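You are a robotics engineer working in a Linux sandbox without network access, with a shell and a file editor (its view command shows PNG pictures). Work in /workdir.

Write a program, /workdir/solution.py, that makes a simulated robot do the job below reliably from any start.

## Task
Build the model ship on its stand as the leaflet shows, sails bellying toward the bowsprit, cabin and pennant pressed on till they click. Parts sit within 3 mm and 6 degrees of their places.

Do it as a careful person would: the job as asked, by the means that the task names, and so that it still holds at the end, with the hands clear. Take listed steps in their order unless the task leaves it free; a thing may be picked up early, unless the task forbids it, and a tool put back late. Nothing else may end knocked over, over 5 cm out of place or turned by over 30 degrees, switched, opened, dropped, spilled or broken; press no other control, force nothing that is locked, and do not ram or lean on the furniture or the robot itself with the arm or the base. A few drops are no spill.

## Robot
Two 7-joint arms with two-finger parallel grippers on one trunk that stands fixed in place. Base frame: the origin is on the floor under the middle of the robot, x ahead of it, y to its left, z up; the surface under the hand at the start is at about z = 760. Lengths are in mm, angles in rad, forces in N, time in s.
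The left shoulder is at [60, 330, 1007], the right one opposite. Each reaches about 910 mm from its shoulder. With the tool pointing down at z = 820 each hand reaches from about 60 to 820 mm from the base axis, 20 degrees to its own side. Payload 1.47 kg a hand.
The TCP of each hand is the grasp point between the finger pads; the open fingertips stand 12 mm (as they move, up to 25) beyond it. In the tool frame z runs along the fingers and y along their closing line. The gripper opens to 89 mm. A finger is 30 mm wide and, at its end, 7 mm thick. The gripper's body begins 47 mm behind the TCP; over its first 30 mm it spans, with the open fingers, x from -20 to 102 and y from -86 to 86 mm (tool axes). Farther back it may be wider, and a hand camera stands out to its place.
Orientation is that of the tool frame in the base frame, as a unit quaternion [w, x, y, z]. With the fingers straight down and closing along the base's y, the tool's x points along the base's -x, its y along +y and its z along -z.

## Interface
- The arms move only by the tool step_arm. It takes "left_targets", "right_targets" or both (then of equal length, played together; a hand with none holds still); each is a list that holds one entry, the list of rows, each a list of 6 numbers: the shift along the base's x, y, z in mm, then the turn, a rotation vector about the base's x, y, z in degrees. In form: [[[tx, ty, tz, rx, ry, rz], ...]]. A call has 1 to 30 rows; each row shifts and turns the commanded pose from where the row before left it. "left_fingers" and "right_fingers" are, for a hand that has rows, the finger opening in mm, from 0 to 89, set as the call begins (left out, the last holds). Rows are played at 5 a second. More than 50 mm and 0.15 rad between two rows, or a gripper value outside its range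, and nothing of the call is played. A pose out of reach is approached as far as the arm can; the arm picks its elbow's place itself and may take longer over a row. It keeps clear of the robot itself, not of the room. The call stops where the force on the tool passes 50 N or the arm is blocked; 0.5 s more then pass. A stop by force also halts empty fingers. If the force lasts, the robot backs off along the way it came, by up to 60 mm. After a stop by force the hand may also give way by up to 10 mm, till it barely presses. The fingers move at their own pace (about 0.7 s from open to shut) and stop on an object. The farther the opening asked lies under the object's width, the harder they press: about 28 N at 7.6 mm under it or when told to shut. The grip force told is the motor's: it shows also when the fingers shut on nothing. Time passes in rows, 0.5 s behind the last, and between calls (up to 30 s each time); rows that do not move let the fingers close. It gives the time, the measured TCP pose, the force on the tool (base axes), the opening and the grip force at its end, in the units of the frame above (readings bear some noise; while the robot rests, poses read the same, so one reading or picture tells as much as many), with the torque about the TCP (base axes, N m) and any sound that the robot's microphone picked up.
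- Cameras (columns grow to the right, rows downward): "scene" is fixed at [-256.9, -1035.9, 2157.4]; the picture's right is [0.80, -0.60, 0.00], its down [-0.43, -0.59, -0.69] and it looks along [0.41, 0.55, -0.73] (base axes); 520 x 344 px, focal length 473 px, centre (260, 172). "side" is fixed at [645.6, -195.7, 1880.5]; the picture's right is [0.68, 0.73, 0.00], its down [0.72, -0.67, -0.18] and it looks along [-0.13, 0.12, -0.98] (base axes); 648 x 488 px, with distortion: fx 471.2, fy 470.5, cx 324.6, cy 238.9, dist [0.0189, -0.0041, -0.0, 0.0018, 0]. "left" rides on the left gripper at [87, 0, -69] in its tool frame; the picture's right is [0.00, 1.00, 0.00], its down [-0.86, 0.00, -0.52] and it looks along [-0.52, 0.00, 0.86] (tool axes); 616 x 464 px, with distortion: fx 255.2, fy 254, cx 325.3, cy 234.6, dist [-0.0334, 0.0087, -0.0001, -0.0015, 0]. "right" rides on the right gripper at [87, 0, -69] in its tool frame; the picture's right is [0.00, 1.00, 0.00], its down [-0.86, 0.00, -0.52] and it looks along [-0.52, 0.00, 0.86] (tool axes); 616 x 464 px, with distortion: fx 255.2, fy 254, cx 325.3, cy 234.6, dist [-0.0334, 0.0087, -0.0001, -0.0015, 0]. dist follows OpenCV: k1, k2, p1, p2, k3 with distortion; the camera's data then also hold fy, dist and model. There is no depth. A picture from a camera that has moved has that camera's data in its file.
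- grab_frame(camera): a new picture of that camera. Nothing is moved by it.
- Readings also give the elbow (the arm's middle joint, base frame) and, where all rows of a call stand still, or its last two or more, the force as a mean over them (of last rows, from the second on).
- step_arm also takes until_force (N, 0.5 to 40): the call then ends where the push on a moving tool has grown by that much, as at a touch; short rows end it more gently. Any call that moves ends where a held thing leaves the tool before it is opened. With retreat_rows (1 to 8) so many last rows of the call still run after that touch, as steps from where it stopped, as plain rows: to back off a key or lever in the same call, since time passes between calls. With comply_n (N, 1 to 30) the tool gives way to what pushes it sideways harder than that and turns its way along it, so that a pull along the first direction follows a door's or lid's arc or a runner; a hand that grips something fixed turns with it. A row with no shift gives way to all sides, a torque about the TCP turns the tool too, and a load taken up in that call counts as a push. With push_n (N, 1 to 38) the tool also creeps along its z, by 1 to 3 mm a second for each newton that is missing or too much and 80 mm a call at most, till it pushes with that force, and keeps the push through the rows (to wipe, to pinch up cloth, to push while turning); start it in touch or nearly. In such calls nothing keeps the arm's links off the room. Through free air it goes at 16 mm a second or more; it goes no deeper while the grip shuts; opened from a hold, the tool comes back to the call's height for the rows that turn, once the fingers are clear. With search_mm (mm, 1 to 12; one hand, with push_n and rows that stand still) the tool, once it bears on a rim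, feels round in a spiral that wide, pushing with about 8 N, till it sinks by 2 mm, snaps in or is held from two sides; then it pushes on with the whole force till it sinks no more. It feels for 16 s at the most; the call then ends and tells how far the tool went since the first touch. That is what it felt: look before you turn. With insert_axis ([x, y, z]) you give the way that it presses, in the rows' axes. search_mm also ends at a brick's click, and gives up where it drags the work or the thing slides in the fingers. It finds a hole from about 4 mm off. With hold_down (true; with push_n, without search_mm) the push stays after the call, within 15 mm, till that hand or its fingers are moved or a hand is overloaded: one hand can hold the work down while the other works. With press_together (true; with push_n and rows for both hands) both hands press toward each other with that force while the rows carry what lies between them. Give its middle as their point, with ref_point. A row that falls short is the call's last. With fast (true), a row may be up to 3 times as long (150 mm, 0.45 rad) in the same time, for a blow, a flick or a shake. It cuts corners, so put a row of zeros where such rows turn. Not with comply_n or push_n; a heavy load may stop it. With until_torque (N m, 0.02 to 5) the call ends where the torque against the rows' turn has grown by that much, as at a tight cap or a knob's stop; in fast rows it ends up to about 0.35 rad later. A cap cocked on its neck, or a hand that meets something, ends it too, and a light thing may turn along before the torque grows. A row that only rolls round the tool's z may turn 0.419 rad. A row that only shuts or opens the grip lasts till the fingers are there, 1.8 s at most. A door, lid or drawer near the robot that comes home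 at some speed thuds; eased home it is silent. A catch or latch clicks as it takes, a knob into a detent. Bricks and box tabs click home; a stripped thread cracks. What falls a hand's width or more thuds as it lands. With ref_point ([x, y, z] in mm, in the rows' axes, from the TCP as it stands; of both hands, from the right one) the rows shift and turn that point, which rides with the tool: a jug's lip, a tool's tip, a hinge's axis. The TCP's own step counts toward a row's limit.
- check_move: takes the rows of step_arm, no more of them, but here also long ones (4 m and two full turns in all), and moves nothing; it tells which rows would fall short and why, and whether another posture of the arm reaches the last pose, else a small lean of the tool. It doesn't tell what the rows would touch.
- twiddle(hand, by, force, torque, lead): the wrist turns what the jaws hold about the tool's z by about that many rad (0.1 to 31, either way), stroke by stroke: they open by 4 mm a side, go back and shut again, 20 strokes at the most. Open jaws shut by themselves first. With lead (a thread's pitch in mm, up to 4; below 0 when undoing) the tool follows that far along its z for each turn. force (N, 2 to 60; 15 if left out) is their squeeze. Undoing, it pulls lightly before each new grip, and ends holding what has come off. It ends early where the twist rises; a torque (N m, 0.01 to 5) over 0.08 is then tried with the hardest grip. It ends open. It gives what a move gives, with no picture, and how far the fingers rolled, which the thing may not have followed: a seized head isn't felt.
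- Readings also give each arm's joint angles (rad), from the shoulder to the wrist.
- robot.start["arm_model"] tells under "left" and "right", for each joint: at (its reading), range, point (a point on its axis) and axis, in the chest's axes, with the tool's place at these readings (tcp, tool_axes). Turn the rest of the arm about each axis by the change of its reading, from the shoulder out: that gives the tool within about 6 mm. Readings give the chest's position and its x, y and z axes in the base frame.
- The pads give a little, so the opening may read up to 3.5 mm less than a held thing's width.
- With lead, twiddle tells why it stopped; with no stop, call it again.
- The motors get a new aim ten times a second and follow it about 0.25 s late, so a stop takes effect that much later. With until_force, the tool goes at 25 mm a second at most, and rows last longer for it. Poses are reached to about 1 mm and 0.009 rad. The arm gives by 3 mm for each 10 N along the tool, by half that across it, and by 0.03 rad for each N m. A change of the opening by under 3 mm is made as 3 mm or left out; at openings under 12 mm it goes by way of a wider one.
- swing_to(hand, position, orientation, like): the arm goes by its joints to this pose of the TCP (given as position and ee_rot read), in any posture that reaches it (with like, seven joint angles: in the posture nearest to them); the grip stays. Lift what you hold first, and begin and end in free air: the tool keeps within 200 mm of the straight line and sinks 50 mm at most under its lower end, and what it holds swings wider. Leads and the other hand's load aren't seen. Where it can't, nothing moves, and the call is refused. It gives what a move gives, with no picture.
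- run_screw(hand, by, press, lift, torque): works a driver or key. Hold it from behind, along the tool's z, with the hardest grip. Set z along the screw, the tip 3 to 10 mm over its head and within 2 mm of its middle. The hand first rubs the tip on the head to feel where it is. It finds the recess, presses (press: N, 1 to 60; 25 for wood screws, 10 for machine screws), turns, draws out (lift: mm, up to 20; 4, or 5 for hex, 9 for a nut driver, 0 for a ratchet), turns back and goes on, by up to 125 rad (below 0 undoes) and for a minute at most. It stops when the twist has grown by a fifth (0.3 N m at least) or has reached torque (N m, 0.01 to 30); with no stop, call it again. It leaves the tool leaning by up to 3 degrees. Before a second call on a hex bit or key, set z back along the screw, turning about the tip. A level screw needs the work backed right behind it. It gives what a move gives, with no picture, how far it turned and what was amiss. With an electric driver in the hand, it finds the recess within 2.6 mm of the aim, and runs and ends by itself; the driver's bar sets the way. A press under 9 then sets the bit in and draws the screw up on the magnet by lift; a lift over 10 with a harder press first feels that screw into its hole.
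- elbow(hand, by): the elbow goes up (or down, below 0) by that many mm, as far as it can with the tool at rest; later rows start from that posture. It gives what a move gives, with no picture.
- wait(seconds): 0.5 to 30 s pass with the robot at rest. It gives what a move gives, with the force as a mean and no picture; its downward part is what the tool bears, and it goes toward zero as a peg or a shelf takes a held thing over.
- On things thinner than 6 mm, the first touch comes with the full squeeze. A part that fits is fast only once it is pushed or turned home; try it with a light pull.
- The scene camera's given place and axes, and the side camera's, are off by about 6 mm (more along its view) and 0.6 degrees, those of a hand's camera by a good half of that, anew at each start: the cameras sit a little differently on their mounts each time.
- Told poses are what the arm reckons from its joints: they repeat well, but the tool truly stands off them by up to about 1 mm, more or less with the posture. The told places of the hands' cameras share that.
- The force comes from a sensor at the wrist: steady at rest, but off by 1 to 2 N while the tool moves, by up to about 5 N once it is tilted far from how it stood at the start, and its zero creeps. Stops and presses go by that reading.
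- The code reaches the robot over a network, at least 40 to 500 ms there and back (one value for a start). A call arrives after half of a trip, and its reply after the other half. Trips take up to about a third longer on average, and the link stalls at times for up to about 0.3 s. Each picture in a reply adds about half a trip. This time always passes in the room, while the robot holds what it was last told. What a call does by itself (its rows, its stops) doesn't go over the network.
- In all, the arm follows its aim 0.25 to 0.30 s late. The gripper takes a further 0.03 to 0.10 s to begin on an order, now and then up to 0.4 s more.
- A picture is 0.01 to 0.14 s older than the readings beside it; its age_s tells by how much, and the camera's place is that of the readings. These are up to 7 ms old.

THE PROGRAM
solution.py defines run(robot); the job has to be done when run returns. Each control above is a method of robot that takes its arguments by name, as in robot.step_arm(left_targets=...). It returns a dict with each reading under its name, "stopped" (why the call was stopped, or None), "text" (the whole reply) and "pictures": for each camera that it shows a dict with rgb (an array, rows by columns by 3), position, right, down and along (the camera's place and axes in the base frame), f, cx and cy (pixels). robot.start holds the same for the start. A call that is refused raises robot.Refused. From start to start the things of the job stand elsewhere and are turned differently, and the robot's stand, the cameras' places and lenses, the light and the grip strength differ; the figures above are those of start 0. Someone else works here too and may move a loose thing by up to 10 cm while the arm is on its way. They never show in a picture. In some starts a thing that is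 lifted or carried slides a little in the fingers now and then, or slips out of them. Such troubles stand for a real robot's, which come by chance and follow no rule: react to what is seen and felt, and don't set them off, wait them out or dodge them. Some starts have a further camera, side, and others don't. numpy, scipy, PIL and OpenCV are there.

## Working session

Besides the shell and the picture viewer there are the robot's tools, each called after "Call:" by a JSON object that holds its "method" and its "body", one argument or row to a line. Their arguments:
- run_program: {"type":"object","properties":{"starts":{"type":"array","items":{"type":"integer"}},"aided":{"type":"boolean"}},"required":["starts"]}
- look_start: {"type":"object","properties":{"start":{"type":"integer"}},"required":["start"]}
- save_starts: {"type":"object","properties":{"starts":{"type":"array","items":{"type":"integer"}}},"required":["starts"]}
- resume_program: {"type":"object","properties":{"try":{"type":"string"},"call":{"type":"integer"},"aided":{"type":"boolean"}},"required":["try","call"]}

Start 0 reads:
time: 0.0
left_position: [434.6, 157.2, 1034.0]
left_ee_rot: [-0.001, 0.001, 1.0, -0.001]
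left_force: [0.0, 0.0, 0.0]
left_wrist_torque: [0.0, 0.0, 0.0]
left_gripper_width: 88.7
left_gripper_force: 0.0
left_joint angles: [0.696, -0.23, -0.239, 2.082, -0.054, 1.285, -2.665]
left_elbow: [55.1, 350.0, 1303.9]
right_position: [413.6, -208.4, 1057.4]
right_ee_rot: [0.001, 0.001, 1.0, 0.0]
right_force: [0.0, 0.0, 0.0]
right_wrist_torque: [0.0, 0.0, 0.0]
right_gripper_width: 88.7
right_gripper_force: 0.1
right_joint angles: [1.389, -0.581, -0.808, 2.119, -0.412, 1.456, -2.419]
right_elbow: [74.1, -465.0, 1271.9]
chest position: [-0.0, -0.1, 1007.0]
chest axes: [[1.0, -0.0002, 0.0], [0.0002, 1.0, 0.0], [0.0, 0.0, 1.0]]
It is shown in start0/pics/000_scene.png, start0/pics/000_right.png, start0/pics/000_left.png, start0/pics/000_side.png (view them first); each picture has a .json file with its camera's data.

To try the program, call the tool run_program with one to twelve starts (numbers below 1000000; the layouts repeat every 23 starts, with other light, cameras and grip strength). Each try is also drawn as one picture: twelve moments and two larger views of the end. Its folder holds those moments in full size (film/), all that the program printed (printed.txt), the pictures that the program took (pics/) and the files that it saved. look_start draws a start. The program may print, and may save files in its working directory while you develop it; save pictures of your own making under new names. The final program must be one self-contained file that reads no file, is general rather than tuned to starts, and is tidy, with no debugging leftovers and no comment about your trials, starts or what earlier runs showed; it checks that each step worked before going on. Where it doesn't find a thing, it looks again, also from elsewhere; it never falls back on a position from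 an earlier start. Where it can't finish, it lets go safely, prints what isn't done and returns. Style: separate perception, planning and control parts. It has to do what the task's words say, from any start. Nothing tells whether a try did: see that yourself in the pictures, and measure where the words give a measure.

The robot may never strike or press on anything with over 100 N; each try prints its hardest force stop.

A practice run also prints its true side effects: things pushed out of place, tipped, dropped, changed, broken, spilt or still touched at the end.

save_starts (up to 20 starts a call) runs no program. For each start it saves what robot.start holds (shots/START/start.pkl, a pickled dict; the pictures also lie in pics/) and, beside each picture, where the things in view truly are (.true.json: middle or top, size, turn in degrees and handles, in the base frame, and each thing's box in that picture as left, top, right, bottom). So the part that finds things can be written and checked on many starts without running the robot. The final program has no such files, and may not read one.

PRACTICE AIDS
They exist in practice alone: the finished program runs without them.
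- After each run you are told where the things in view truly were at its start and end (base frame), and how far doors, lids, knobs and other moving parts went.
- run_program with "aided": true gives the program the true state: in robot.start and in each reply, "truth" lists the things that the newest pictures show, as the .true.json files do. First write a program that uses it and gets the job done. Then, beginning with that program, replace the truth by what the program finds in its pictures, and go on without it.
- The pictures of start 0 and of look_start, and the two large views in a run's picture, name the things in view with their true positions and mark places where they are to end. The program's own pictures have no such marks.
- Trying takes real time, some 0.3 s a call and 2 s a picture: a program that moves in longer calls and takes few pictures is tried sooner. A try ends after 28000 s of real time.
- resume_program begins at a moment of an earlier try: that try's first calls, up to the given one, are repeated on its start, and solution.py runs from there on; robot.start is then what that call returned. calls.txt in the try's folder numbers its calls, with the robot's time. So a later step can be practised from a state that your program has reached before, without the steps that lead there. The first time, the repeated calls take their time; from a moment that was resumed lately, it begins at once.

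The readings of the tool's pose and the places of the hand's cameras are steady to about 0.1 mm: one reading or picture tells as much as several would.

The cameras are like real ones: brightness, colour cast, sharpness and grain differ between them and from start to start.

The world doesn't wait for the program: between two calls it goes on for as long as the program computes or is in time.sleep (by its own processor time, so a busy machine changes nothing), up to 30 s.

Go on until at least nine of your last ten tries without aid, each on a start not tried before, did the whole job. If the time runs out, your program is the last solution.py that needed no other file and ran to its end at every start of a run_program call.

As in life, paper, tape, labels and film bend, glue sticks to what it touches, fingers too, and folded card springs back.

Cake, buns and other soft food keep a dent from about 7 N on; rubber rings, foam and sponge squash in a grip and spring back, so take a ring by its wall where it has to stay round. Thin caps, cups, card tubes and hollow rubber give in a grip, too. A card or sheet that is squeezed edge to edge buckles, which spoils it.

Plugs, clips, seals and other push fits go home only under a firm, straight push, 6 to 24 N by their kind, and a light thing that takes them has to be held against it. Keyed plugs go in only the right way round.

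```bash
cd /workdir; ls -laR . | head -50; nproc; free -g; python3 -V
```

```text
.:
total 16
drwxr-xr-x  4 agent agent 4096 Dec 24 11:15 .
drwxr-xr-x 22 root  root  4096 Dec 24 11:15 ..
drwxr-xr-x  2 agent agent 4096 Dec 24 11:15 pics
drwxr-xr-x  3 agent agent 4096 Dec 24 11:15 start0

./pics:
total 8
drwxr-xr-x 2 agent agent 4096 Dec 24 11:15 .
drwxr-xr-x 4 agent agent 4096 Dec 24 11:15 ..

./start0:
total 12
drwxr-xr-x 3 agent agent 4096 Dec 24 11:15 .
drwxr-xr-x 4 agent agent 4096 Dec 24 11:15 ..
drwxr-xr-x 2 agent agent 4096 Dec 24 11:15 pics

./start0/pics:
total 1740
drwxr-xr-x 2 agent agent   4096 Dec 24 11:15 .
drwxr-xr-x 3 agent agent   4096 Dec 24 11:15 ..
-rw-r--r-- 1 agent agent    272 Jan  1  1970 000_left.json
-rw-r--r-- 1 agent agent 427448 Jan  1  1970 000_left.png
-rw-r--r-- 1 agent agent    275 Jan  1  1970 000_right.json
-rw-r--r-- 1 agent agent 396441 Jan  1  1970 000_right.png
-rw-r--r-- 1 agent agent    199 Jan  1  1970 000_scene.json
-rw-r--r-- 1 agent agent 370676 Jan  1  1970 000_scene.png
-rw-r--r-- 1 agent agent    269 Jan  1  1970 000_side.json
-rw-r--r-- 1 agent agent 554075 Jan  1  1970 000_side.png
2
               total        used        free      shared  buff/cache   available
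Mem:               3           0           3           0           0           3
Swap:              0           0           0
Python 3.13.15
```

View /workdir/start0/pics/000_scene.png

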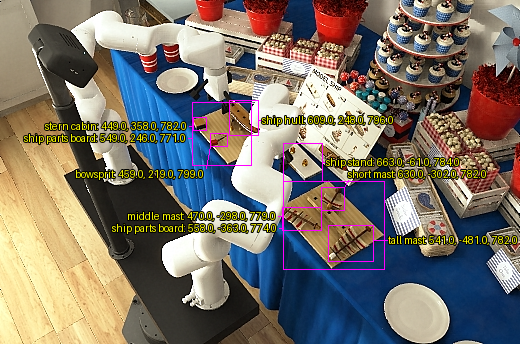

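View /workdir/start0/pics/000_right.png

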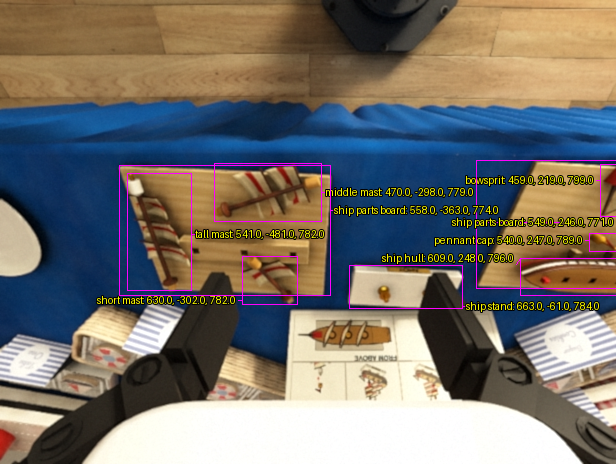

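View /workdir/start0/pics/000_left.png

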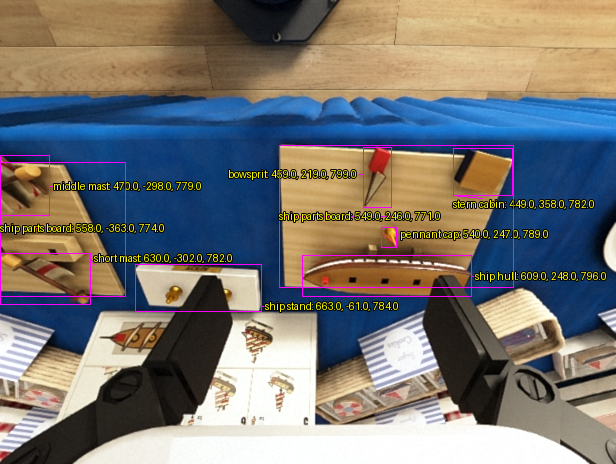

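View /workdir/start0/pics/000_side.png

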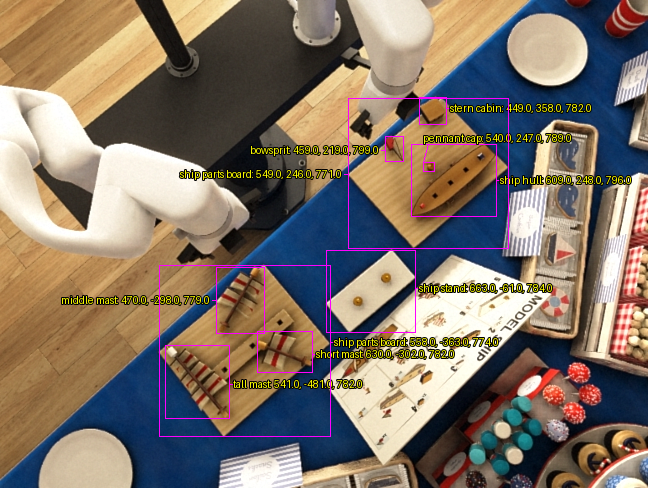

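Call:
{"method": "save_starts", "body": {
  "starts": [0,1,2,3,4,5,6,7,8,9,10,11]
}}

```text
shots/0: start.pkl, pics/000_scene.true.json, pics/000_right.true.json, pics/000_left.true.json, pics/000_side.true.json
shots/1: start.pkl, pics/000_scene.true.json, pics/000_right.true.json, pics/000_left.true.json, pics/000_side.true.json
shots/2: start.pkl, pics/000_scene.true.json, pics/000_right.true.json, pics/000_left.true.json, pics/000_side.true.json
shots/3: start.pkl, pics/000_scene.true.json, pics/000_right.true.json, pics/000_left.true.json, pics/000_side.true.json
shots/4: start.pkl, pics/000_scene.true.json, pics/000_right.true.json, pics/000_left.true.json, pics/000_side.true.json
shots/5: start.pkl, pics/000_scene.true.json, pics/000_right.true.json, pics/000_left.true.json, pics/000_side.true.json
shots/6: start.pkl, pics/000_scene.true.json, pics/000_right.true.json, pics/000_left.true.json, pics/000_side.true.json
shots/7: start.pkl, pics/000_scene.true.json, pics/000_right.true.json, pics/000_left.true.json, pics/000_side.true.json
shots/8: start.pkl, pics/000_scene.true.json, pics/000_right.true.json, pics/000_left.true.json, pics/000_side.true.json
shots/9: start.pkl, pics/000_scene.true.json, pics/000_right.true.json, pics/000_left.true.json, pics/000_side.true.json
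shots/10: start.pkl, pics/000_scene.true.json, pics/000_right.true.json, pics/000_left.true.json, pics/000_side.true.json
shots/11: start.pkl, pics/000_scene.true.json, pics/000_right.true.json, pics/000_left.true.json, pics/000_side.true.json
```

```bash
cd /workdir; cat start0/pics/*.json; pip list 2>/dev/null | head -50
```

```text
{"position": [348.7, 157.6, 1104.5], "right": [0.0025, 1.0, -0.001], "down": [0.8568, -0.0016, 0.5157], "along": [0.5157, -0.0022, -0.8568], "f": 255.2, "cx": 325.3, "cy": 234.6, "fy": 254.0, "dist": [-0.0334, 0.0087, -0.0001, -0.0015, 0], "model": "radial", "age_s": 0.1}{"position": [326.9, -208.3, 1125.8], "right": [0.0021, 1.0, 0.0007], "down": [0.8547, -0.0022, 0.5191], "along": [0.5191, -0.0005, -0.8547], "f": 255.2, "cx": 325.3, "cy": 234.6, "fy": 254.0, "dist": [-0.0334, 0.0087, -0.0001, -0.0015, 0], "model": "radial", "age_s": 0.104}{"position": [-256.9, -1035.9, 2157.4], "right": [0.8032, -0.5957, 0.0], "down": [-0.4339, -0.5851, -0.6852], "along": [0.4081, 0.5504, -0.7284], "f": 472.6, "cx": 260.0, "cy": 172.0, "age_s": 0.099}{"position": [645.6, -195.7, 1880.5], "right": [0.6788, 0.7343, 0.0], "down": [0.7226, -0.668, -0.178], "along": [-0.1307, 0.1208, -0.984], "f": 471.2, "cx": 324.6, "cy": 238.9, "fy": 470.5, "dist": [0.0189, -0.0041, -0.0, 0.0018, 0], "model": "radial", "age_s": 0.107}
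```

```bash
cd /workdir; ls -R shots/0; cat shots/0/pics/000_side.true.json; echo; python3 -c "
import pickle
d=pickle.load(open('shots/0/start.pkl','rb'))
for k,v in d.items():
    if k=='pictures':
        for c,p in v.items(): print(c,{a:(b if a!='rgb' else b.shape) for a,b in p.items()})
    else: print(k,repr(v))
import numpy,scipy,cv2,PIL
print(numpy.__version__,scipy.__version__,cv2.__version__,PIL.__version__)
"
```

```text
shots/0:
pics
start.pkl

shots/0/pics:
000_left.json
000_left.png
000_left.true.json
000_right.json
000_right.png
000_right.true.json
000_scene.json
000_scene.png
000_scene.true.json
000_side.json
000_side.png
000_side.true.json
{"time_s": 0.0, "things": [{"name": "ship stand", "centre": [663.0, -61.0, 784.0], "size": [200.0, 85.0, 49.0], "yaw": -94.0, "tilt": 0, "foot_top_z": [760.0, 809.0], "box": [326, 250, 415, 332]}, {"name": "ship hull", "centre": [609.0, 248.0, 796.0], "size": [250.0, 56.0, 54.0], "yaw": -93.0, "tilt": 0, "foot_top_z": [769.0, 823.0], "box": [411, 144, 496, 216]}, {"name": "short mast", "centre": [630.0, -302.0, 782.0], "size": [38.0, 73.0, 130.0], "yaw": -91.0, "tilt": 81, "foot_top_z": [743.0, 821.0], "box": [257, 331, 312, 372]}, {"name": "tall mast", "centre": [541.0, -481.0, 782.0], "size": [41.0, 83.0, 210.0], "yaw": -67.0, "tilt": 93, "foot_top_z": [750.0, 814.0], "box": [165, 345, 229, 418]}, {"name": "middle mast", "centre": [470.0, -298.0, 779.0], "size": [39.0, 78.0, 165.0], "yaw": -162.0, "tilt": 90, "foot_top_z": [740.0, 818.0], "box": [216, 267, 264, 333]}, {"name": "bowsprit", "centre": [459.0, 219.0, 799.0], "size": [72.0, 18.0, 60.0], "yaw": -17.0, "tilt": 0, "foot_top_z": [769.0, 829.0], "box": [385, 136, 403, 161]}, {"name": "stern cabin", "centre": [449.0, 358.0, 782.0], "size": [48.0, 46.0, 26.0],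 "yaw": 77.0, "tilt": 0, "foot_top_z": [769.0, 795.0], "box": [419, 97, 446, 124]}, {"name": "pennant cap", "centre": [540.0, 247.0, 789.0], "size": [36.0, 15.0, 40.0], "yaw": -135.0, "tilt": 0, "foot_top_z": [769.0, 809.0], "box": [423, 162, 434, 171]}, {"name": "ship parts board", "centre": [549.0, 246.0, 771.0], "size": [310.0, 240.0, 23.0], "yaw": -93.0, "tilt": 0, "foot_top_z": [760.0, 783.0], "box": [348, 98, 508, 248]}, {"name": "ship parts board", "centre": [558.0, -363.0, 774.0], "size": [310.0, 240.0, 29.0], "yaw": -93.0, "tilt": 0, "foot_top_z": [760.0, 789.0], "box": [159, 265, 330, 436]}]}
stopped None
text 'time: 0.0\nleft_position: [434.6, 157.2, 1034.0]\nleft_ee_rot: [-0.001, 0.001, 1.0, -0.001]\nleft_force: [0.0, 0.0, 0.0]\nleft_wrist_torque: [0.0, 0.0, 0.0]\nleft_gripper_width: 88.7\nleft_gripper_force: 0.0\nleft_joint angles: [0.696, -0.23, -0.239, 2.082, -0.054, 1.285, -2.665]\nleft_elbow: [55.1, 350.0, 1303.9]\nright_position: [413.6, -208.4, 1057.4]\nright_ee_rot: [0.001, 0.001, 1.0, 0.0]\nright_force: [0.0, 0.0, 0.0]\nright_wrist_torque: [0.0, 0.0, 0.0]\nright_gripper_width: 88.7\nright_gripper_force: 0.1\nright_joint angles: [1.389, -0.581, -0.808, 2.119, -0.412, 1.456, -2.419]\nright_elbow: [74.1, -465.0, 1271.9]\nchest position: [-0.0, -0.1, 1007.0]\nchest axes: [[1.0, -0.0002, 0.0], [0.0002, 1.0, 0.0], [0.0, 0.0, 1.0]]'
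time 0.0
left_position [434.6, 157.2, 1034.0]
left_ee_rot [-0.001, 0.001, 1.0, -0.001]
left_force [0.0, 0.0, 0.0]
left_wrist_torque [0.0, 0.0, 0.0]
left_gripper_width 88.7
left_gripper_force 0.0
left_joint angles [0.696, -0.23, -0.239, 2.082, -0.054, 1.285, -2.665]
left_elbow [55.1, 350.0, 1303.9]
right_position [413.6, -208.4, 1057.4]
right_ee_rot [0.001, 0.001, 1.0, 0.0]
right_force [0.0, 0.0, 0.0]
right_wrist_torque [0.0, 0.0, 0.0]
right_gripper_width 88.7
right_gripper_force 0.1
right_joint angles [1.389, -0.581, -0.808, 2.119, -0.412, 1.456, -2.419]
right_elbow [74.1, -465.0, 1271.9]
chest position [-0.0, -0.1, 1007.0]
chest axes [[1.0, -0.0002, 0.0], [0.0002, 1.0, 0.0], [0.0, 0.0, 1.0]]
scene {'position': array([ -256.9, -1035.9,  2157.4]), 'right': array([ 0.8032, -0.5957,  0.    ]), 'down': array([-0.4339, -0.5851, -0.6852]), 'along': array([ 0.4081,  0.5504, -0.7284]), 'f': 472.6, 'cx': 260.0, 'cy': 172.0, 'age_s': 0.099, 'rgb': (344, 520, 3)}
right {'position': array([ 326.9, -208.3, 1125.8]), 'right': array([2.1e-03, 1.0e+00, 7.0e-04]), 'down': array([ 0.8547, -0.0022,  0.5191]), 'along': array([ 5.191e-01, -5.000e-04, -8.547e-01]), 'f': 255.2, 'cx': 325.3, 'cy': 234.6, 'fy': 254.0, 'dist': array([-0.0334,  0.0087, -0.0001, -0.0015,  0.    ]), 'model': 'radial', 'age_s': 0.104, 'rgb': (464, 616, 3)}
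left {'position': array([ 348.7,  157.6, 1104.5]), 'right': array([ 0.0025,  1.    , -0.001 ]), 'down': array([ 0.8568, -0.0016,  0.5157]), 'along': array([ 0.5157, -0.0022, -0.8568]), 'f': 255.2, 'cx': 325.3, 'cy': 234.6, 'fy': 254.0, 'dist': array([-0.0334,  0.0087, -0.0001, -0.0015,  0.    ]), 'model': 'radial', 'age_s': 0.1, 'rgb': (464, 616, 3)}
side {'position': array([ 645.6, -195.7, 1880.5]), 'right': array([0.6788, 0.7343, 0.    ]), 'down': array([ 0.7226, -0.668 , -0.178 ]), 'along': array([-0.1307,  0.1208, -0.984 ]), 'f': 471.2, 'cx': 324.6, 'cy': 238.9, 'fy': 470.5, 'dist': array([ 0.0189, -0.0041, -0.    ,  0.0018,  0.    ]), 'model': 'radial', 'age_s': 0.107, 'rgb': (488, 648, 3)}
arm_model {'left': {'at': [0.69656, -0.22969, -0.23859, 2.082, -0.05411, 1.28474, -2.66442], 'range': [[-3.05433, 3.05433], [-2.02458, 2.05949], [-3.05433, 3.05433], [-0.05236, 3.15905], [-3.05433, 3.05433], [-1.65806, 3.10669], [-3.05433, 3.05433]], 'point': [[60.0, 330.0, 0.0], [60.0, 330.0, 0.0], [8.8, 372.8, 285.3], [54.9, 350.4, 296.9], [367.7, 192.5, 274.0], [367.7, 192.5, 274.0], [434.9, 157.4, 176.9]], 'axis': [[0.0, 0.0, -1.0], [0.6416, 0.767, 0.0], [0.1746, -0.1461, -0.9737], [0.4469, 0.893, -0.0538], [-0.8506, 0.4428, 0.2835], [0.4612, 0.8873, -0.002], [0.0021, 0.0012, 1.0]], 'slides': [False, False, False, False, False, False, False], 'tcp': [434.6, 157.2, 27.1], 'tool_axes': [[-1.0, 0.0021, 0.0021], [0.0021, 1.0, -0.0012], [-0.0021, -0.0012, -1.0]]}, 'right': {'at': [1.38963, -0.58067, -0.80774, 2.11935, -0.4112, 1.4563, -2.41938], 'range': [[-3.05433, 3.05433], [-2.02458, 2.05949], [-3.05433, 3.05433], [-0.05236, 3.15905], [-3.05433, 3.05433], [-1.65806, 3.10669], [-3.05433, 3.05433]], 'point': [[60.0, -330.0, 0.0], [60.0, -330.0, 0.0], [31.1, -488.1, 245.0], [73.8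, -465.1, 264.9], [356.0, -258.6, 297.0], [356.0, -258.6, 297.0], [413.3, -208.4, 200.1]], 'axis': [[0.0, 0.0, 1.0], [-0.9836, 0.1801, 0.0], [-0.0988, -0.5396, 0.8361], [-0.571, 0.7188, 0.3964], [0.7469, 0.6554, -0.1125], [-0.6596, 0.7516, -0.0007], [0.0018, 0.0006, -1.0]], 'slides': [False, False, False, False, False, False, False], 'tcp': [413.6, -208.3, 50.3], 'tool_axes': [[-1.0, 0.0018, -0.0018], [0.0018, 1.0, 0.0006], [0.0018, 0.0006, -1.0]]}}
2.3.5 1.16.1 4.12.0 12.3.0
```

Call:
{"method": "save_starts", "body": {
  "starts": [12,13,14,15,16,17,18,19,20,21,22]
}}

```text
shots/12: start.pkl, pics/000_scene.true.json, pics/000_right.true.json, pics/000_left.true.json, pics/000_side.true.json
shots/13: start.pkl, pics/000_scene.true.json, pics/000_right.true.json, pics/000_left.true.json, pics/000_side.true.json
shots/14: start.pkl, pics/000_scene.true.json, pics/000_right.true.json, pics/000_left.true.json, pics/000_side.true.json
shots/15: start.pkl, pics/000_scene.true.json, pics/000_right.true.json, pics/000_left.true.json, pics/000_side.true.json
shots/16: start.pkl, pics/000_scene.true.json, pics/000_right.true.json, pics/000_left.true.json, pics/000_side.true.json
shots/17: start.pkl, pics/000_scene.true.json, pics/000_right.true.json, pics/000_left.true.json, pics/000_side.true.json
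shots/18: start.pkl, pics/000_scene.true.json, pics/000_right.true.json, pics/000_left.true.json, pics/000_side.true.json
shots/19: start.pkl, pics/000_scene.true.json, pics/000_right.true.json, pics/000_left.true.json, pics/000_side.true.json
shots/20: start.pkl, pics/000_scene.true.json, pics/000_right.true.json, pics/000_left.true.json, pics/000_side.true.json
shots/21: start.pkl, pics/000_scene.true.json, pics/000_right.true.json, pics/000_left.true.json, pics/000_side.true.json
shots/22: start.pkl, pics/000_scene.true.json, pics/000_right.true.json, pics/000_left.true.json, pics/000_side.true.json
```

```bash
cd /workdir; cat > truth.py <<'E'
import json,glob,pickle,numpy as np
def truth(s):
    out={}
    for f in sorted(glob.glob(f'shots/{s}/pics/*.true.json')):
        for t in json.load(open(f))['things']:
            n=t['name']
            if n=='ship parts board': n='board'+('A' if t['size'][2]<26 else 'B')
            out[n]=t
    return out
if __name__=='__main__':
  for s in range(23):
    T=truth(s)
    d=pickle.load(open(f'shots/{s}/start.pkl','rb'))
    print('---',s,list(d['pictures']),d['left_position'],d['right_position'],d['chest position'])
    for n in sorted(T):
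        t=T[n]; print('   %-14s'%n,t['centre'],t['size'],t['yaw'],t['tilt'],t['foot_top_z'], {k:v for k,v in t.items() if k not in('name','centre','size','yaw','tilt','foot_top_z','box')} or '')
E
python3 truth.py
```

```text
--- 0 ['scene', 'right', 'left', 'side'] [434.6, 157.2, 1034.0] [413.6, -208.4, 1057.4] [-0.0, -0.1, 1007.0]
   boardA         [549.0, 246.0, 771.0] [310.0, 240.0, 23.0] -93.0 0 [760.0, 783.0] 
   boardB         [558.0, -363.0, 774.0] [310.0, 240.0, 29.0] -93.0 0 [760.0, 789.0] 
   bowsprit       [459.0, 219.0, 799.0] [72.0, 18.0, 60.0] -17.0 0 [769.0, 829.0] 
   middle mast    [470.0, -298.0, 779.0] [39.0, 78.0, 165.0] -162.0 90 [740.0, 818.0] 
   pennant cap    [540.0, 247.0, 789.0] [36.0, 15.0, 40.0] -135.0 0 [769.0, 809.0] 
   ship hull      [609.0, 248.0, 796.0] [250.0, 56.0, 54.0] -93.0 0 [769.0, 823.0] 
   ship stand     [663.0, -61.0, 784.0] [200.0, 85.0, 49.0] -94.0 0 [760.0, 809.0] 
   short mast     [630.0, -302.0, 782.0] [38.0, 73.0, 130.0] -91.0 81 [743.0, 821.0] 
   stern cabin    [449.0, 358.0, 782.0] [48.0, 46.0, 26.0] 77.0 0 [769.0, 795.0] 
   tall mast      [541.0, -481.0, 782.0] [41.0, 83.0, 210.0] -67.0 93 [750.0, 814.0] 
--- 1 ['scene', 'right', 'left', 'side'] [462.2, 21.2, 1115.7] [469.3, -435.8, 1008.0] [0.0, 0.0, 1007.1]
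   boardA         [665.0, 205.0, 771.0] [310.0, 240.0, 23.0] -90.0 0 [760.0, 783.0] 
   boardB         [652.0, -442.0, 774.0] [310.0, 240.0, 29.0] -96.0 0 [760.0, 789.0] 
   bowsprit       [641.0, 91.0, 799.0] [72.0, 18.0, 60.0] -32.0 0 [769.0, 829.0] 
   middle mast    [722.0, -436.0, 779.0] [39.0, 78.0, 165.0] -15.0 90 [740.0, 818.0] 
   pennant cap    [787.0, 32.0, 780.0] [36.0, 15.0, 40.0] -119.0 0 [760.0, 800.0] 
   ship hull      [725.0, 210.0, 796.0] [250.0, 56.0, 54.0] -90.0 0 [769.0, 823.0] 
   ship stand     [651.0, -104.0, 784.0] [200.0, 85.0, 49.0] 20.0 0 [760.0, 809.0] 
   short mast     [596.0, -410.0, 778.0] [38.0, 73.0, 130.0] -53.0 85 [736.0, 820.0] 
   stern cabin    [546.0, 134.0, 782.0] [48.0, 46.0, 26.0] 103.0 0 [769.0, 795.0] 
   tall mast      [566.0, -310.0, 779.0] [41.0, 83.0, 210.0] -86.0 90 [748.0, 809.0] 
--- 2 ['scene', 'right', 'left', 'side'] [386.2, 65.2, 1077.7] [363.1, -287.7, 1083.1] [-0.0, -0.2, 1007.2]
   boardA         [541.0, 192.0, 771.0] [310.0, 240.0, 23.0] -92.0 0 [760.0, 783.0] 
   boardB         [557.0, -410.0, 774.0] [310.0, 240.0, 29.0] -89.0 0 [760.0, 789.0] 
   bowsprit       [449.0, 55.0, 799.0] [72.0, 18.0, 60.0] 116.0 0 [769.0, 829.0] 
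   middle mast    [526.0, -383.0, 786.0] [39.0, 78.0, 165.0] -121.0 94 [759.0, 813.0] 
   pennant cap    [462.0, 125.0, 789.0] [36.0, 15.0, 40.0] 124.0 0 [769.0, 809.0] 
   ship hull      [601.0, 195.0, 796.0] [250.0, 56.0, 54.0] -92.0 0 [769.0, 823.0] 
   ship stand     [589.0, -158.0, 784.0] [200.0, 85.0, 49.0] 176.0 0 [760.0, 809.0] 
   short mast     [450.0, -340.0, 780.0] [38.0, 73.0, 130.0] -79.0 93 [740.0, 820.0] 
   stern cabin    [474.0, 331.0, 782.0] [48.0, 46.0, 26.0] 91.0 0 [769.0, 795.0] 
   tall mast      [452.0, -482.0, 778.0] [41.0, 83.0, 210.0] 35.0 87 [731.0, 825.0] 
--- 3 ['scene', 'right', 'left', 'side'] [347.6, 180.6, 1113.3] [372.3, -121.8, 1101.1] [0.2, -0.1, 1006.8]
   boardA         [465.0, 355.0, 771.0] [310.0, 240.0, 23.0] -90.0 0 [760.0, 783.0] 
   boardB         [463.0, -297.0, 774.0] [310.0, 240.0, 29.0] -88.0 0 [760.0, 789.0] 
   bowsprit       [428.0, 205.0, 799.0] [72.0, 18.0, 60.0] 15.0 0 [769.0, 829.0] 
   middle mast    [406.0, -344.0, 784.0] [39.0, 78.0, 165.0] -42.0 98 [746.0, 823.0] 
   pennant cap    [472.0, 274.0, 789.0] [36.0, 15.0, 40.0] 90.0 0 [769.0, 809.0] 
   ship hull      [525.0, 360.0, 796.0] [250.0, 56.0, 54.0] -90.0 0 [769.0, 823.0] 
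   ship stand     [503.0, 79.0, 784.0] [200.0, 85.0, 49.0] 27.0 0 [760.0, 809.0] 
   short mast     [426.0, -142.0, 777.0] [38.0, 73.0, 130.0] 5.0 75 [728.0, 826.0] 
   stern cabin    [358.0, 429.0, 782.0] [48.0, 46.0, 26.0] -164.0 0 [769.0, 795.0] 
   tall mast      [373.0, -253.0, 780.0] [41.0, 83.0, 210.0] -68.0 99 [723.0, 836.0] 
--- 4 ['scene', 'right', 'left', 'side'] [421.3, 193.0, 1024.7] [409.4, -215.5, 1021.7] [-0.3, 0.1, 1007.0]
   boardA         [659.0, 290.0, 771.0] [310.0, 240.0, 23.0] -89.0 0 [760.0, 783.0] 
   boardB         [665.0, -305.0, 774.0] [310.0, 240.0, 29.0] -90.0 0 [760.0, 789.0] 
   bowsprit       [600.0, 174.0, 799.0] [72.0, 18.0, 60.0] 120.0 0 [769.0, 829.0] 
   middle mast    [759.0, -199.0, 782.0] [39.0, 78.0, 165.0] 85.0 95 [737.0, 827.0] 
   pennant cap    [620.0, 470.0, 765.0] [36.0, 15.0, 40.0] 171.0 90 [753.0, 776.0] 
   ship hull      [719.0, 296.0, 796.0] [250.0, 56.0, 54.0] -89.0 0 [769.0, 823.0] 
   ship stand     [647.0, 5.0, 784.0] [200.0, 85.0, 49.0] 80.0 0 [760.0, 809.0] 
   short mast     [527.0, -237.0, 772.0] [38.0, 73.0, 130.0] -139.0 93 [741.0, 802.0] 
   stern cabin    [649.0, 275.0, 782.0] [48.0, 46.0, 26.0] 172.0 0 [769.0, 795.0] 
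   tall mast      [729.0, -381.0, 782.0] [41.0, 83.0, 210.0] 35.0 93 [751.0, 814.0] 
--- 5 ['scene', 'right', 'left', 'side'] [389.6, 41.9, 1079.1] [392.5, -364.8, 1113.9] [-0.1, -0.1, 1007.1]
   boardA         [651.0, 196.0, 771.0] [310.0, 240.0, 23.0] -94.0 0 [760.0, 783.0] 
   boardB         [664.0, -412.0, 774.0] [310.0, 240.0, 29.0] -88.0 0 [760.0, 789.0] 
   bowsprit       [625.0, 361.0, 799.0] [72.0, 18.0, 60.0] 63.0 0 [769.0, 829.0] 
   middle mast    [646.0, -560.0, 779.0] [39.0, 78.0, 165.0] -79.0 90 [751.0, 808.0] 
   pennant cap    [655.0, 229.0, 789.0] [36.0, 15.0, 40.0] 113.0 0 [769.0, 809.0] 
   ship hull      [711.0, 197.0, 796.0] [250.0, 56.0, 54.0] -94.0 0 [769.0, 823.0] 
   ship stand     [693.0, -91.0, 784.0] [200.0, 85.0, 49.0] 30.0 0 [760.0, 809.0] 
   short mast     [598.0, -310.0, 779.0] [38.0, 73.0, 130.0] 128.0 85 [745.0, 812.0] 
   stern cabin    [566.0, 205.0, 782.0] [48.0, 46.0, 26.0] 135.0 0 [769.0, 795.0] 
   tall mast      [733.0, -272.0, 777.0] [41.0, 83.0, 210.0] -7.0 81 [731.0, 824.0] 
--- 6 ['scene', 'right', 'left', 'side'] [451.7, 102.2, 1038.2] [379.7, -265.1, 1092.0] [0.1, 0.2, 1006.9]
   boardA         [599.0, 184.0, 771.0] [310.0, 240.0, 23.0] -95.0 0 [760.0, 783.0] 
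   boardB         [619.0, -424.0, 774.0] [310.0, 240.0, 29.0] -96.0 0 [760.0, 789.0] 
   bowsprit       [553.0, 55.0, 799.0] [72.0, 18.0, 60.0] 166.0 0 [769.0, 829.0] 
   middle mast    [498.0, -281.0, 774.0] [39.0, 78.0, 165.0] 27.0 82 [727.0, 821.0] 
   pennant cap    [564.0, 306.0, 789.0] [36.0, 15.0, 40.0] 35.0 0 [769.0, 809.0] 
   ship hull      [659.0, 184.0, 796.0] [250.0, 56.0, 54.0] -95.0 0 [769.0, 823.0] 
   ship stand     [634.0, -98.0, 784.0] [200.0, 85.0, 49.0] -19.0 0 [760.0, 809.0] 
   short mast     [461.0, -309.0, 776.0] [38.0, 73.0, 130.0] -8.0 117 [718.0, 835.0] 
   stern cabin    [488.0, 283.0, 782.0] [48.0, 46.0, 26.0] 123.0 0 [769.0, 795.0] 
   tall mast      [703.0, -405.0, 780.0] [41.0, 83.0, 210.0] 25.0 92 [749.0, 812.0] 
--- 7 ['scene', 'right', 'left', 'side'] [386.7, 62.0, 1061.7] [471.1, -459.3, 1091.4] [0.1, -0.1, 1007.0]
   boardA         [565.0, 205.0, 771.0] [310.0, 240.0, 23.0] -90.0 0 [760.0, 783.0] 
   boardB         [555.0, -450.0, 774.0] [310.0, 240.0, 29.0] -93.0 0 [760.0, 789.0] 
   bowsprit       [456.0, 95.0, 799.0] [72.0, 18.0, 60.0] 67.0 0 [769.0, 829.0] 
   middle mast    [563.0, -664.0, 771.0] [39.0, 78.0, 165.0] 23.0 92 [741.0, 802.0] 
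   pennant cap    [529.0, 201.0, 789.0] [36.0, 15.0, 40.0] 76.0 0 [769.0, 809.0] 
   ship hull      [625.0, 210.0, 796.0] [250.0, 56.0, 54.0] -90.0 0 [769.0, 823.0] 
   ship stand     [561.0, -98.0, 784.0] [200.0, 85.0, 49.0] -79.0 0 [760.0, 809.0] 
   short mast     [493.0, -454.0, 779.0] [38.0, 73.0, 130.0] 143.0 85 [745.0, 812.0] 
   stern cabin    [486.0, 372.0, 779.0] [48.0, 46.0, 26.0] 160.0 14 [759.0, 799.0] 
   striped menu card [777.0, -554.0, 799.0] [175.0, 100.0, 1.0] -121.0 51 [760.0, 838.0] 
   tall mast      [459.0, -336.0, 777.0] [41.0, 83.0, 210.0] 58.0 78 [717.0, 836.0] 
--- 8 ['scene', 'right', 'left', 'side'] [368.4, 132.8, 1095.6] [350.1, -175.2, 1113.4] [0.0, 0.2, 1007.1]
   boardA         [615.0, 255.0, 771.0] [310.0, 240.0, 23.0] -90.0 0 [760.0, 783.0] 
   bowsprit       [510.0, 116.0, 799.0] [72.0, 18.0, 60.0] -10.0 0 [769.0, 829.0] 
   middle mast    [685.0, -376.0, 784.0] [39.0, 78.0, 165.0] 111.0 98 [746.0, 823.0] 
   pennant cap    [544.0, 204.0, 789.0] [36.0, 15.0, 40.0] 26.0 0 [769.0, 809.0] 
   ship hull      [675.0, 260.0, 796.0] [250.0, 56.0, 54.0] -90.0 0 [769.0, 823.0] 
   ship stand     [625.0, -74.0, 784.0] [200.0, 85.0, 49.0] 34.0 0 [760.0, 809.0] 
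   short mast     [723.0, -274.0, 778.0] [38.0, 73.0, 130.0] 165.0 85 [736.0, 820.0] 
   stern cabin    [579.0, 351.0, 782.0] [48.0, 46.0, 26.0] -173.0 0 [769.0, 795.0] 
   tall mast      [505.0, -260.0, 777.0] [41.0, 83.0, 210.0] 85.0 78 [722.0, 831.0] 
--- 9 ['scene', 'right', 'left', 'side'] [443.1, 133.9, 1004.4] [449.8, -232.4, 1096.6] [0.1, 0.0, 1007.1]
   boardA         [602.0, 306.0, 771.0] [310.0, 240.0, 23.0] -89.0 0 [760.0, 783.0] 
   boardB         [595.0, -341.0, 774.0] [310.0, 240.0, 29.0] -89.0 0 [760.0, 789.0] 
   bowsprit       [485.0, 408.0, 799.0] [72.0, 18.0, 60.0] -89.0 0 [769.0, 829.0] 
   middle mast    [506.0, -386.0, 779.0] [39.0, 78.0, 165.0] -161.0 90 [751.0, 808.0] 
   pennant cap    [571.0, 324.0, 789.0] [36.0, 15.0, 40.0] 94.0 0 [769.0, 809.0] 
   ship hull      [662.0, 311.0, 796.0] [250.0, 56.0, 54.0] -89.0 0 [769.0, 823.0] 
   ship stand     [609.0, -13.0, 784.0] [200.0, 85.0, 49.0] 115.0 0 [760.0, 809.0] 
   short mast     [526.0, -223.0, 781.0] [38.0, 73.0, 130.0] 60.0 82 [738.0, 823.0] 
   stern cabin    [565.0, 424.0, 782.0] [48.0, 46.0, 26.0] 88.0 0 [769.0, 795.0] 
   tall mast      [667.0, -447.0, 779.0] [41.0, 83.0, 210.0] 149.0 90 [738.0, 819.0] 
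--- 10 ['scene', 'right', 'left', 'side'] [376.9, 106.4, 1112.9] [540.6, -363.1, 1022.9] [-0.1, 0.2, 1006.9]
   boardA         [545.0, 235.0, 771.0] [310.0, 240.0, 23.0] -94.0 0 [760.0, 783.0] 
   boardB         [558.0, -353.0, 774.0] [310.0, 240.0, 29.0] -89.0 0 [760.0, 789.0] 
   bowsprit       [528.0, 232.0, 799.0] [72.0, 18.0, 60.0] -28.0 0 [769.0, 829.0] 
   middle mast    [510.0, -264.0, 782.0] [39.0, 78.0, 165.0] -138.0 95 [748.0, 816.0] 
   pennant cap    [491.0, 83.0, 789.0] [36.0, 15.0, 40.0] -47.0 0 [769.0, 809.0] 
   ship hull      [606.0, 237.0, 796.0] [250.0, 56.0, 54.0] -94.0 0 [769.0, 823.0] 
   ship stand     [561.0, -45.0, 784.0] [200.0, 85.0, 49.0] 17.0 0 [760.0, 809.0] 
   short mast     [637.0, -428.0, 777.0] [38.0, 73.0, 130.0] -123.0 76 [730.0, 824.0] 
   stern cabin    [541.0, 332.0, 782.0] [48.0, 46.0, 26.0] -8.0 0 [769.0, 795.0] 
   striped menu card [777.0, -504.0, 799.0] [175.0, 100.0, 1.0] -121.0 51 [760.0, 838.0] 
   tall mast      [461.0, -363.0, 779.0] [41.0, 83.0, 210.0] -76.0 95 [742.0, 817.0] 
   wrapped lifebuoy biscuit [795.0, -636.0, 813.0] [104.0, 80.0, 18.0] -122.0 0 [804.0, 822.0] 
   wrapped whale biscuit [854.0, -535.0, 813.0] [104.0, 80.0, 18.0] -119.0 0 [804.0, 822.0] 
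--- 11 ['scene', 'right', 'left', 'side'] [386.8, 61.6, 1126.1] [412.2, -339.4, 1038.2] [-0.1, 0.0, 1006.9]
   boardB         [665.0, -455.0, 774.0] [310.0, 240.0, 29.0] -90.0 0 [760.0, 789.0] 
   bowsprit       [639.0, 142.0, 799.0] [72.0, 18.0, 60.0] -19.0 0 [769.0, 829.0] 
   middle mast    [610.0, -348.0, 779.0] [39.0, 78.0, 165.0] 16.0 90 [751.0, 808.0] 
   pennant cap    [682.0, 337.0, 765.0] [36.0, 15.0, 40.0] 163.0 90 [753.0, 776.0] 
   ship hull      [725.0, 160.0, 796.0] [250.0, 56.0, 54.0] -90.0 0 [769.0, 823.0] 
   ship stand     [682.0, -177.0, 784.0] [200.0, 85.0, 49.0] -178.0 0 [760.0, 809.0] 
   short mast     [804.0, -333.0, 789.0] [38.0, 73.0, 130.0] 53.0 73 [731.0, 847.0] 
   stern cabin    [535.0, 301.0, 780.0] [48.0, 46.0, 26.0] -35.0 14 [759.0, 800.0] 
   tall mast      [566.0, -428.0, 779.0] [41.0, 83.0, 210.0] -93.0 95 [729.0, 830.0] 
--- 12 ['scene', 'right', 'left', 'side'] [391.4, 246.4, 1095.2] [362.5, -147.6, 1094.1] [0.1, -0.0, 1007.1]
   boardA         [552.0, 325.0, 771.0] [310.0, 240.0, 23.0] -93.0 0 [760.0, 783.0] 
   boardB         [545.0, -276.0, 774.0] [310.0, 240.0, 29.0] -90.0 0 [760.0, 789.0] 
   bowsprit       [520.0, 213.0, 799.0] [72.0, 18.0, 60.0] -40.0 0 [769.0, 829.0] 
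   middle mast    [609.0, -160.0, 779.0] [39.0, 78.0, 165.0] -9.0 90 [743.0, 816.0] 
   pennant cap    [449.0, 335.0, 789.0] [36.0, 15.0, 40.0] -8.0 0 [769.0, 809.0] 
   ship hull      [612.0, 327.0, 796.0] [250.0, 56.0, 54.0] -93.0 0 [769.0, 823.0] 
   ship stand     [559.0, 59.0, 784.0] [200.0, 85.0, 49.0] 13.0 0 [760.0, 809.0] 
   short mast     [506.0, -119.0, 778.0] [38.0, 73.0, 130.0] -103.0 86 [733.0, 822.0] 
   stern cabin    [554.0, 477.0, 782.0] [48.0, 46.0, 26.0] 178.0 0 [769.0, 795.0] 
   tall mast      [488.0, -333.0, 784.0] [41.0, 83.0, 210.0] -28.0 96 [730.0, 837.0] 
--- 13 ['scene', 'right', 'left', 'side'] [415.7, 203.9, 1058.9] [445.3, -128.1, 1038.3] [0.2, 0.0, 1006.9]
   boardA         [615.0, 355.0, 771.0] [310.0, 240.0, 23.0] -90.0 0 [760.0, 783.0] 
   boardB         [605.0, -248.0, 774.0] [310.0, 240.0, 29.0] -93.0 0 [760.0, 789.0] 
   bowsprit       [488.0, 455.0, 799.0] [72.0, 18.0, 60.0] 123.0 0 [769.0, 829.0] 
   middle mast    [713.0, -262.0, 778.0] [39.0, 78.0, 165.0] 126.0 102 [733.0, 822.0] 
   pennant cap    [578.0, 306.0, 789.0] [36.0, 15.0, 40.0] 65.0 0 [769.0, 809.0] 
   ship hull      [675.0, 360.0, 796.0] [250.0, 56.0, 54.0] -90.0 0 [769.0, 823.0] 
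   ship stand     [659.0, 14.0, 784.0] [200.0, 85.0, 49.0] -173.0 0 [760.0, 809.0] 
   short mast     [545.0, -114.0, 779.0] [38.0, 73.0, 130.0] -138.0 85 [745.0, 812.0] 
   stern cabin    [565.0, 501.0, 782.0] [48.0, 46.0, 26.0] 113.0 0 [769.0, 795.0] 
   tall mast      [689.0, -7.0, 798.0] [41.0, 83.0, 210.0] 89.0 89 [774.0, 821.0] 
--- 14 ['scene', 'right', 'left', 'side'] [447.5, 118.9, 1035.4] [436.4, -270.3, 1102.4] [0.1, -0.1, 1007.0]
   boardA         [665.0, 305.0, 771.0] [310.0, 240.0, 23.0] -90.0 0 [760.0, 783.0] 
   boardB         [659.0, -290.0, 774.0] [310.0, 240.0, 29.0] -85.0 0 [760.0, 789.0] 
   bowsprit       [616.0, 169.0, 799.0] [72.0, 18.0, 60.0] -67.0 0 [769.0, 829.0] 
   middle mast    [739.0, -349.0, 779.0] [39.0, 78.0, 165.0] -1.0 90 [751.0, 808.0] 
   pennant cap    [571.0, 295.0, 789.0] [36.0, 15.0, 40.0] -42.0 0 [769.0, 809.0] 
   ship hull      [725.0, 310.0, 796.0] [250.0, 56.0, 54.0] -90.0 0 [769.0, 823.0] 
   ship stand     [648.0, 9.0, 784.0] [200.0, 85.0, 49.0] -13.0 0 [760.0, 809.0] 
   short mast     [719.0, -143.0, 777.0] [38.0, 73.0, 130.0] -74.0 78 [733.0, 820.0] 
   stern cabin    [547.0, 166.0, 782.0] [48.0, 46.0, 26.0] 77.0 0 [769.0, 795.0] 
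   tall mast      [632.0, -411.0, 779.0] [41.0, 83.0, 210.0] -160.0 90 [738.0, 819.0] 
--- 15 ['scene', 'right', 'left', 'side'] [493.2, 88.2, 1067.6] [416.7, -201.9, 1041.3] [0.1, -0.0, 1006.8]
   boardA         [648.0, 223.0, 771.0] [310.0, 240.0, 23.0] -90.0 0 [760.0, 783.0] 
   boardB         [663.0, -411.0, 774.0] [310.0, 240.0, 29.0] -90.0 0 [760.0, 789.0] 
   bowsprit       [543.0, 88.0, 799.0] [72.0, 18.0, 60.0] -161.0 0 [769.0, 829.0] 
   middle mast    [562.0, -288.0, 779.0] [39.0, 78.0, 165.0] 55.0 90 [751.0, 808.0] 
   pennant cap    [547.0, 198.0, 789.0] [36.0, 15.0, 40.0] -90.0 0 [769.0, 809.0] 
   ship hull      [708.0, 228.0, 796.0] [250.0, 56.0, 54.0] -90.0 0 [769.0, 823.0] 
   ship stand     [700.0, -75.0, 784.0] [200.0, 85.0, 49.0] -82.0 0 [760.0, 809.0] 
   short mast     [760.0, -279.0, 778.0] [38.0, 73.0, 130.0] -156.0 84 [736.0, 821.0] 
   stern cabin    [589.0, 277.0, 782.0] [48.0, 46.0, 26.0] 105.0 0 [769.0, 795.0] 
   tall mast      [678.0, -566.0, 777.0] [41.0, 83.0, 210.0] -176.0 81 [725.0, 830.0] 
--- 16 ['scene', 'right', 'left', 'side'] [355.2, 164.9, 1111.3] [428.5, -173.8, 1073.8] [0.0, -0.0, 1006.9]
   boardA         [565.0, 355.0, 771.0] [310.0, 240.0, 23.0] -90.0 0 [760.0, 783.0] 
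   boardB         [566.0, -241.0, 774.0] [310.0, 240.0, 29.0] -91.0 0 [760.0, 789.0] 
   bowsprit       [461.0, 283.0, 799.0] [72.0, 18.0, 60.0] 57.0 0 [769.0, 829.0] 
   middle mast    [482.0, -338.0, 779.0] [39.0, 78.0, 165.0] 172.0 90 [740.0, 818.0] 
   pennant cap    [417.0, 349.0, 777.0] [36.0, 15.0, 40.0] -88.0 90 [758.0, 796.0] 
   ship hull      [625.0, 360.0, 796.0] [250.0, 56.0, 54.0] -90.0 0 [769.0, 823.0] 
   ship stand     [577.0, 34.0, 784.0] [200.0, 85.0, 49.0] -151.0 0 [760.0, 809.0] 
   short mast     [509.0, -204.0, 779.0] [38.0, 73.0, 130.0] 121.0 85 [745.0, 812.0] 
   stern cabin    [472.0, 520.0, 780.0] [48.0, 46.0, 26.0] -123.0 14 [759.0, 800.0] 
   tall mast      [701.0, -357.0, 775.0] [41.0, 83.0, 210.0] 122.0 96 [723.0, 827.0] 
--- 17 ['scene', 'right', 'left', 'side'] [451.7, 100.1, 1017.6] [383.8, -329.2, 1060.0] [0.2, 0.0, 1007.0]
   boardA         [605.0, 207.0, 771.0] [310.0, 240.0, 23.0] -92.0 0 [760.0, 783.0] 
   boardB         [615.0, -405.0, 774.0] [310.0, 240.0, 29.0] -90.0 0 [760.0, 789.0] 
   bowsprit       [539.0, 220.0, 799.0] [72.0, 18.0, 60.0] -89.0 0 [769.0, 829.0] 
   middle mast    [487.0, -368.0, 772.0] [39.0, 78.0, 165.0] 60.0 78 [719.0, 824.0] 
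   pennant cap    [639.0, 17.0, 765.0] [36.0, 15.0, 40.0] -1.0 90 [753.0, 776.0] 
   ship hull      [665.0, 210.0, 796.0] [250.0, 56.0, 54.0] -92.0 0 [769.0, 823.0] 
   ship stand     [620.0, -110.0, 784.0] [200.0, 85.0, 49.0] 125.0 0 [760.0, 809.0] 
   short mast     [515.0, -261.0, 779.0] [38.0, 73.0, 130.0] -120.0 85 [745.0, 812.0] 
   stern cabin    [520.0, 114.0, 782.0] [48.0, 46.0, 26.0] 29.0 0 [769.0, 795.0] 
   tall mast      [625.0, -568.0, 777.0] [41.0, 83.0, 210.0] -173.0 81 [732.0, 823.0] 
--- 18 ['scene', 'right', 'left', 'side'] [426.2, 181.0, 1018.2] [403.9, -226.7, 1064.9] [0.1, 0.0, 1006.9]
   boardA         [665.0, 255.0, 771.0] [310.0, 240.0, 23.0] -90.0 0 [760.0, 783.0] 
   boardB         [665.0, -355.0, 774.0] [310.0, 240.0, 29.0] -90.0 0 [760.0, 789.0] 
   bowsprit       [605.0, 138.0, 799.0] [72.0, 18.0, 60.0] 64.0 0 [769.0, 829.0] 
   middle mast    [746.0, -351.0, 780.0] [39.0, 78.0, 165.0] -70.0 83 [741.0, 820.0] 
   pennant cap    [585.0, 253.0, 789.0] [36.0, 15.0, 40.0] -110.0 0 [769.0, 809.0] 
   ship hull      [725.0, 260.0, 796.0] [250.0, 56.0, 54.0] -90.0 0 [769.0, 823.0] 
   ship stand     [645.0, 26.0, 784.0] [200.0, 85.0, 49.0] 170.0 0 [760.0, 809.0] 
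   short mast     [615.0, -218.0, 778.0] [38.0, 73.0, 130.0] 74.0 84 [739.0, 818.0] 
   stern cabin    [640.0, 352.0, 782.0] [48.0, 46.0, 26.0] 64.0 0 [769.0, 795.0] 
   tall mast      [554.0, -335.0, 777.0] [41.0, 83.0, 210.0] 54.0 78 [722.0, 831.0] 
--- 19 ['scene', 'right', 'left', 'side'] [368.9, 132.1, 1102.4] [356.5, -161.9, 1107.3] [0.0, -0.2, 1007.0]
   bowsprit       [556.0, 200.0, 799.0] [72.0, 18.0, 60.0] 127.0 0 [769.0, 829.0] 
   middle mast    [588.0, -262.0, 779.0] [39.0, 78.0, 165.0] 14.0 90 [740.0, 818.0] 
   pennant cap    [546.0, 346.0, 789.0] [36.0, 15.0, 40.0] -73.0 0 [769.0, 809.0] 
   ship hull      [699.0, 348.0, 796.0] [250.0, 56.0, 54.0] -89.0 0 [769.0, 823.0] 
   ship stand     [659.0, -18.0, 784.0] [200.0, 85.0, 49.0] -177.0 0 [760.0, 809.0] 
   short mast     [596.0, -147.0, 781.0] [38.0, 73.0, 130.0] 66.0 81 [738.0, 824.0] 
   stern cabin    [537.0, 461.0, 782.0] [48.0, 46.0, 26.0] -96.0 0 [769.0, 795.0] 
   tall mast      [743.0, -242.0, 779.0] [41.0, 83.0, 210.0] -4.0 90 [738.0, 819.0] 
--- 20 ['scene', 'right', 'left', 'side'] [451.8, 99.5, 1050.7] [435.0, -287.5, 1049.8] [-0.0, -0.1, 1006.9]
   boardA         [651.0, 214.0, 771.0] [310.0, 240.0, 23.0] -89.0 0 [760.0, 783.0] 
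   boardB         [655.0, -364.0, 774.0] [310.0, 240.0, 29.0] -94.0 0 [760.0, 789.0] 
   bowsprit       [549.0, 147.0, 799.0] [72.0, 18.0, 60.0] 21.0 0 [769.0, 829.0] 
   middle mast    [566.0, -456.0, 779.0] [39.0, 78.0, 165.0] 32.0 90 [751.0, 808.0] 
   pennant cap    [637.0, 175.0, 789.0] [36.0, 15.0, 40.0] -123.0 0 [769.0, 809.0] 
   ship hull      [711.0, 219.0, 796.0] [250.0, 56.0, 54.0] -89.0 0 [769.0, 823.0] 
   ship stand     [650.0, -52.0, 784.0] [200.0, 85.0, 49.0] 146.0 0 [760.0, 809.0] 
   short mast     [519.0, -218.0, 770.0] [38.0, 73.0, 130.0] -6.0 86 [729.0, 811.0] 
   stern cabin    [579.0, 230.0, 782.0] [48.0, 46.0, 26.0] 93.0 0 [769.0, 795.0] 
   tall mast      [780.0, -531.0, 771.0] [41.0, 83.0, 210.0] -4.0 91 [740.0, 802.0] 
--- 21 ['scene', 'right', 'left', 'side'] [448.8, 113.7, 1022.3] [398.3, -236.2, 1041.2] [0.0, -0.0, 1007.1]
   boardA         [646.0, 262.0, 771.0] [310.0, 240.0, 23.0] -92.0 0 [760.0, 783.0] 
   boardB         [658.0, -352.0, 774.0] [310.0, 240.0, 29.0] -86.0 0 [760.0, 789.0] 
   bowsprit       [533.0, 329.0, 799.0] [72.0, 18.0, 60.0] 172.0 0 [769.0, 829.0] 
   middle mast    [591.0, -422.0, 779.0] [39.0, 78.0, 165.0] -121.0 90 [751.0, 808.0] 
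   pennant cap    [648.0, 185.0, 789.0] [36.0, 15.0, 40.0] 105.0 0 [769.0, 809.0] 
   ship hull      [706.0, 265.0, 796.0] [250.0, 56.0, 54.0] -92.0 0 [769.0, 823.0] 
   ship stand     [654.0, -26.0, 784.0] [200.0, 85.0, 49.0] -49.0 0 [760.0, 809.0] 
   short mast     [731.0, -285.0, 782.0] [38.0, 73.0, 130.0] 143.0 97 [747.0, 816.0] 
   stern cabin    [584.0, 415.0, 782.0] [48.0, 46.0, 26.0] 65.0 0 [769.0, 795.0] 
   tall mast      [564.0, -257.0, 779.0] [41.0, 83.0, 210.0] 139.0 90 [738.0, 819.0] 
--- 22 ['scene', 'right', 'left', 'side'] [369.5, 129.8, 1113.3] [432.4, -164.8, 1045.3] [0.0, -0.1, 1006.8]
   boardA         [489.0, 339.0, 771.0] [310.0, 240.0, 23.0] -90.0 0 [760.0, 783.0] 
   boardB         [486.0, -296.0, 774.0] [310.0, 240.0, 29.0] -90.0 0 [760.0, 789.0] 
   bowsprit       [474.0, 294.0, 799.0] [72.0, 18.0, 60.0] -93.0 0 [769.0, 829.0] 
   leaflet        [780.0, -20.0, 893.0] [420.0, 193.0, 265.0] -90.0 0 [760.0, 1025.0] 
   middle mast    [389.0, -180.0, 779.0] [39.0, 78.0, 165.0] 44.0 90 [751.0, 808.0] 
   pennant cap    [459.0, 159.0, 770.0] [36.0, 15.0, 40.0] 9.0 90 [758.0, 782.0] 
   ship hull      [549.0, 344.0, 796.0] [250.0, 56.0, 54.0] -90.0 0 [769.0, 823.0] 
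   ship stand     [505.0, 25.0, 784.0] [200.0, 85.0, 49.0] 15.0 0 [760.0, 809.0] 
   short mast     [597.0, -266.0, 777.0] [38.0, 73.0, 130.0] -122.0 78 [729.0, 824.0] 
   stern cabin    [417.0, 469.0, 782.0] [48.0, 46.0, 26.0] 12.0 0 [769.0, 795.0] 
   tall mast      [434.0, -413.0, 779.0] [41.0, 83.0, 210.0] 161.0 90 [748.0, 809.0] 
```

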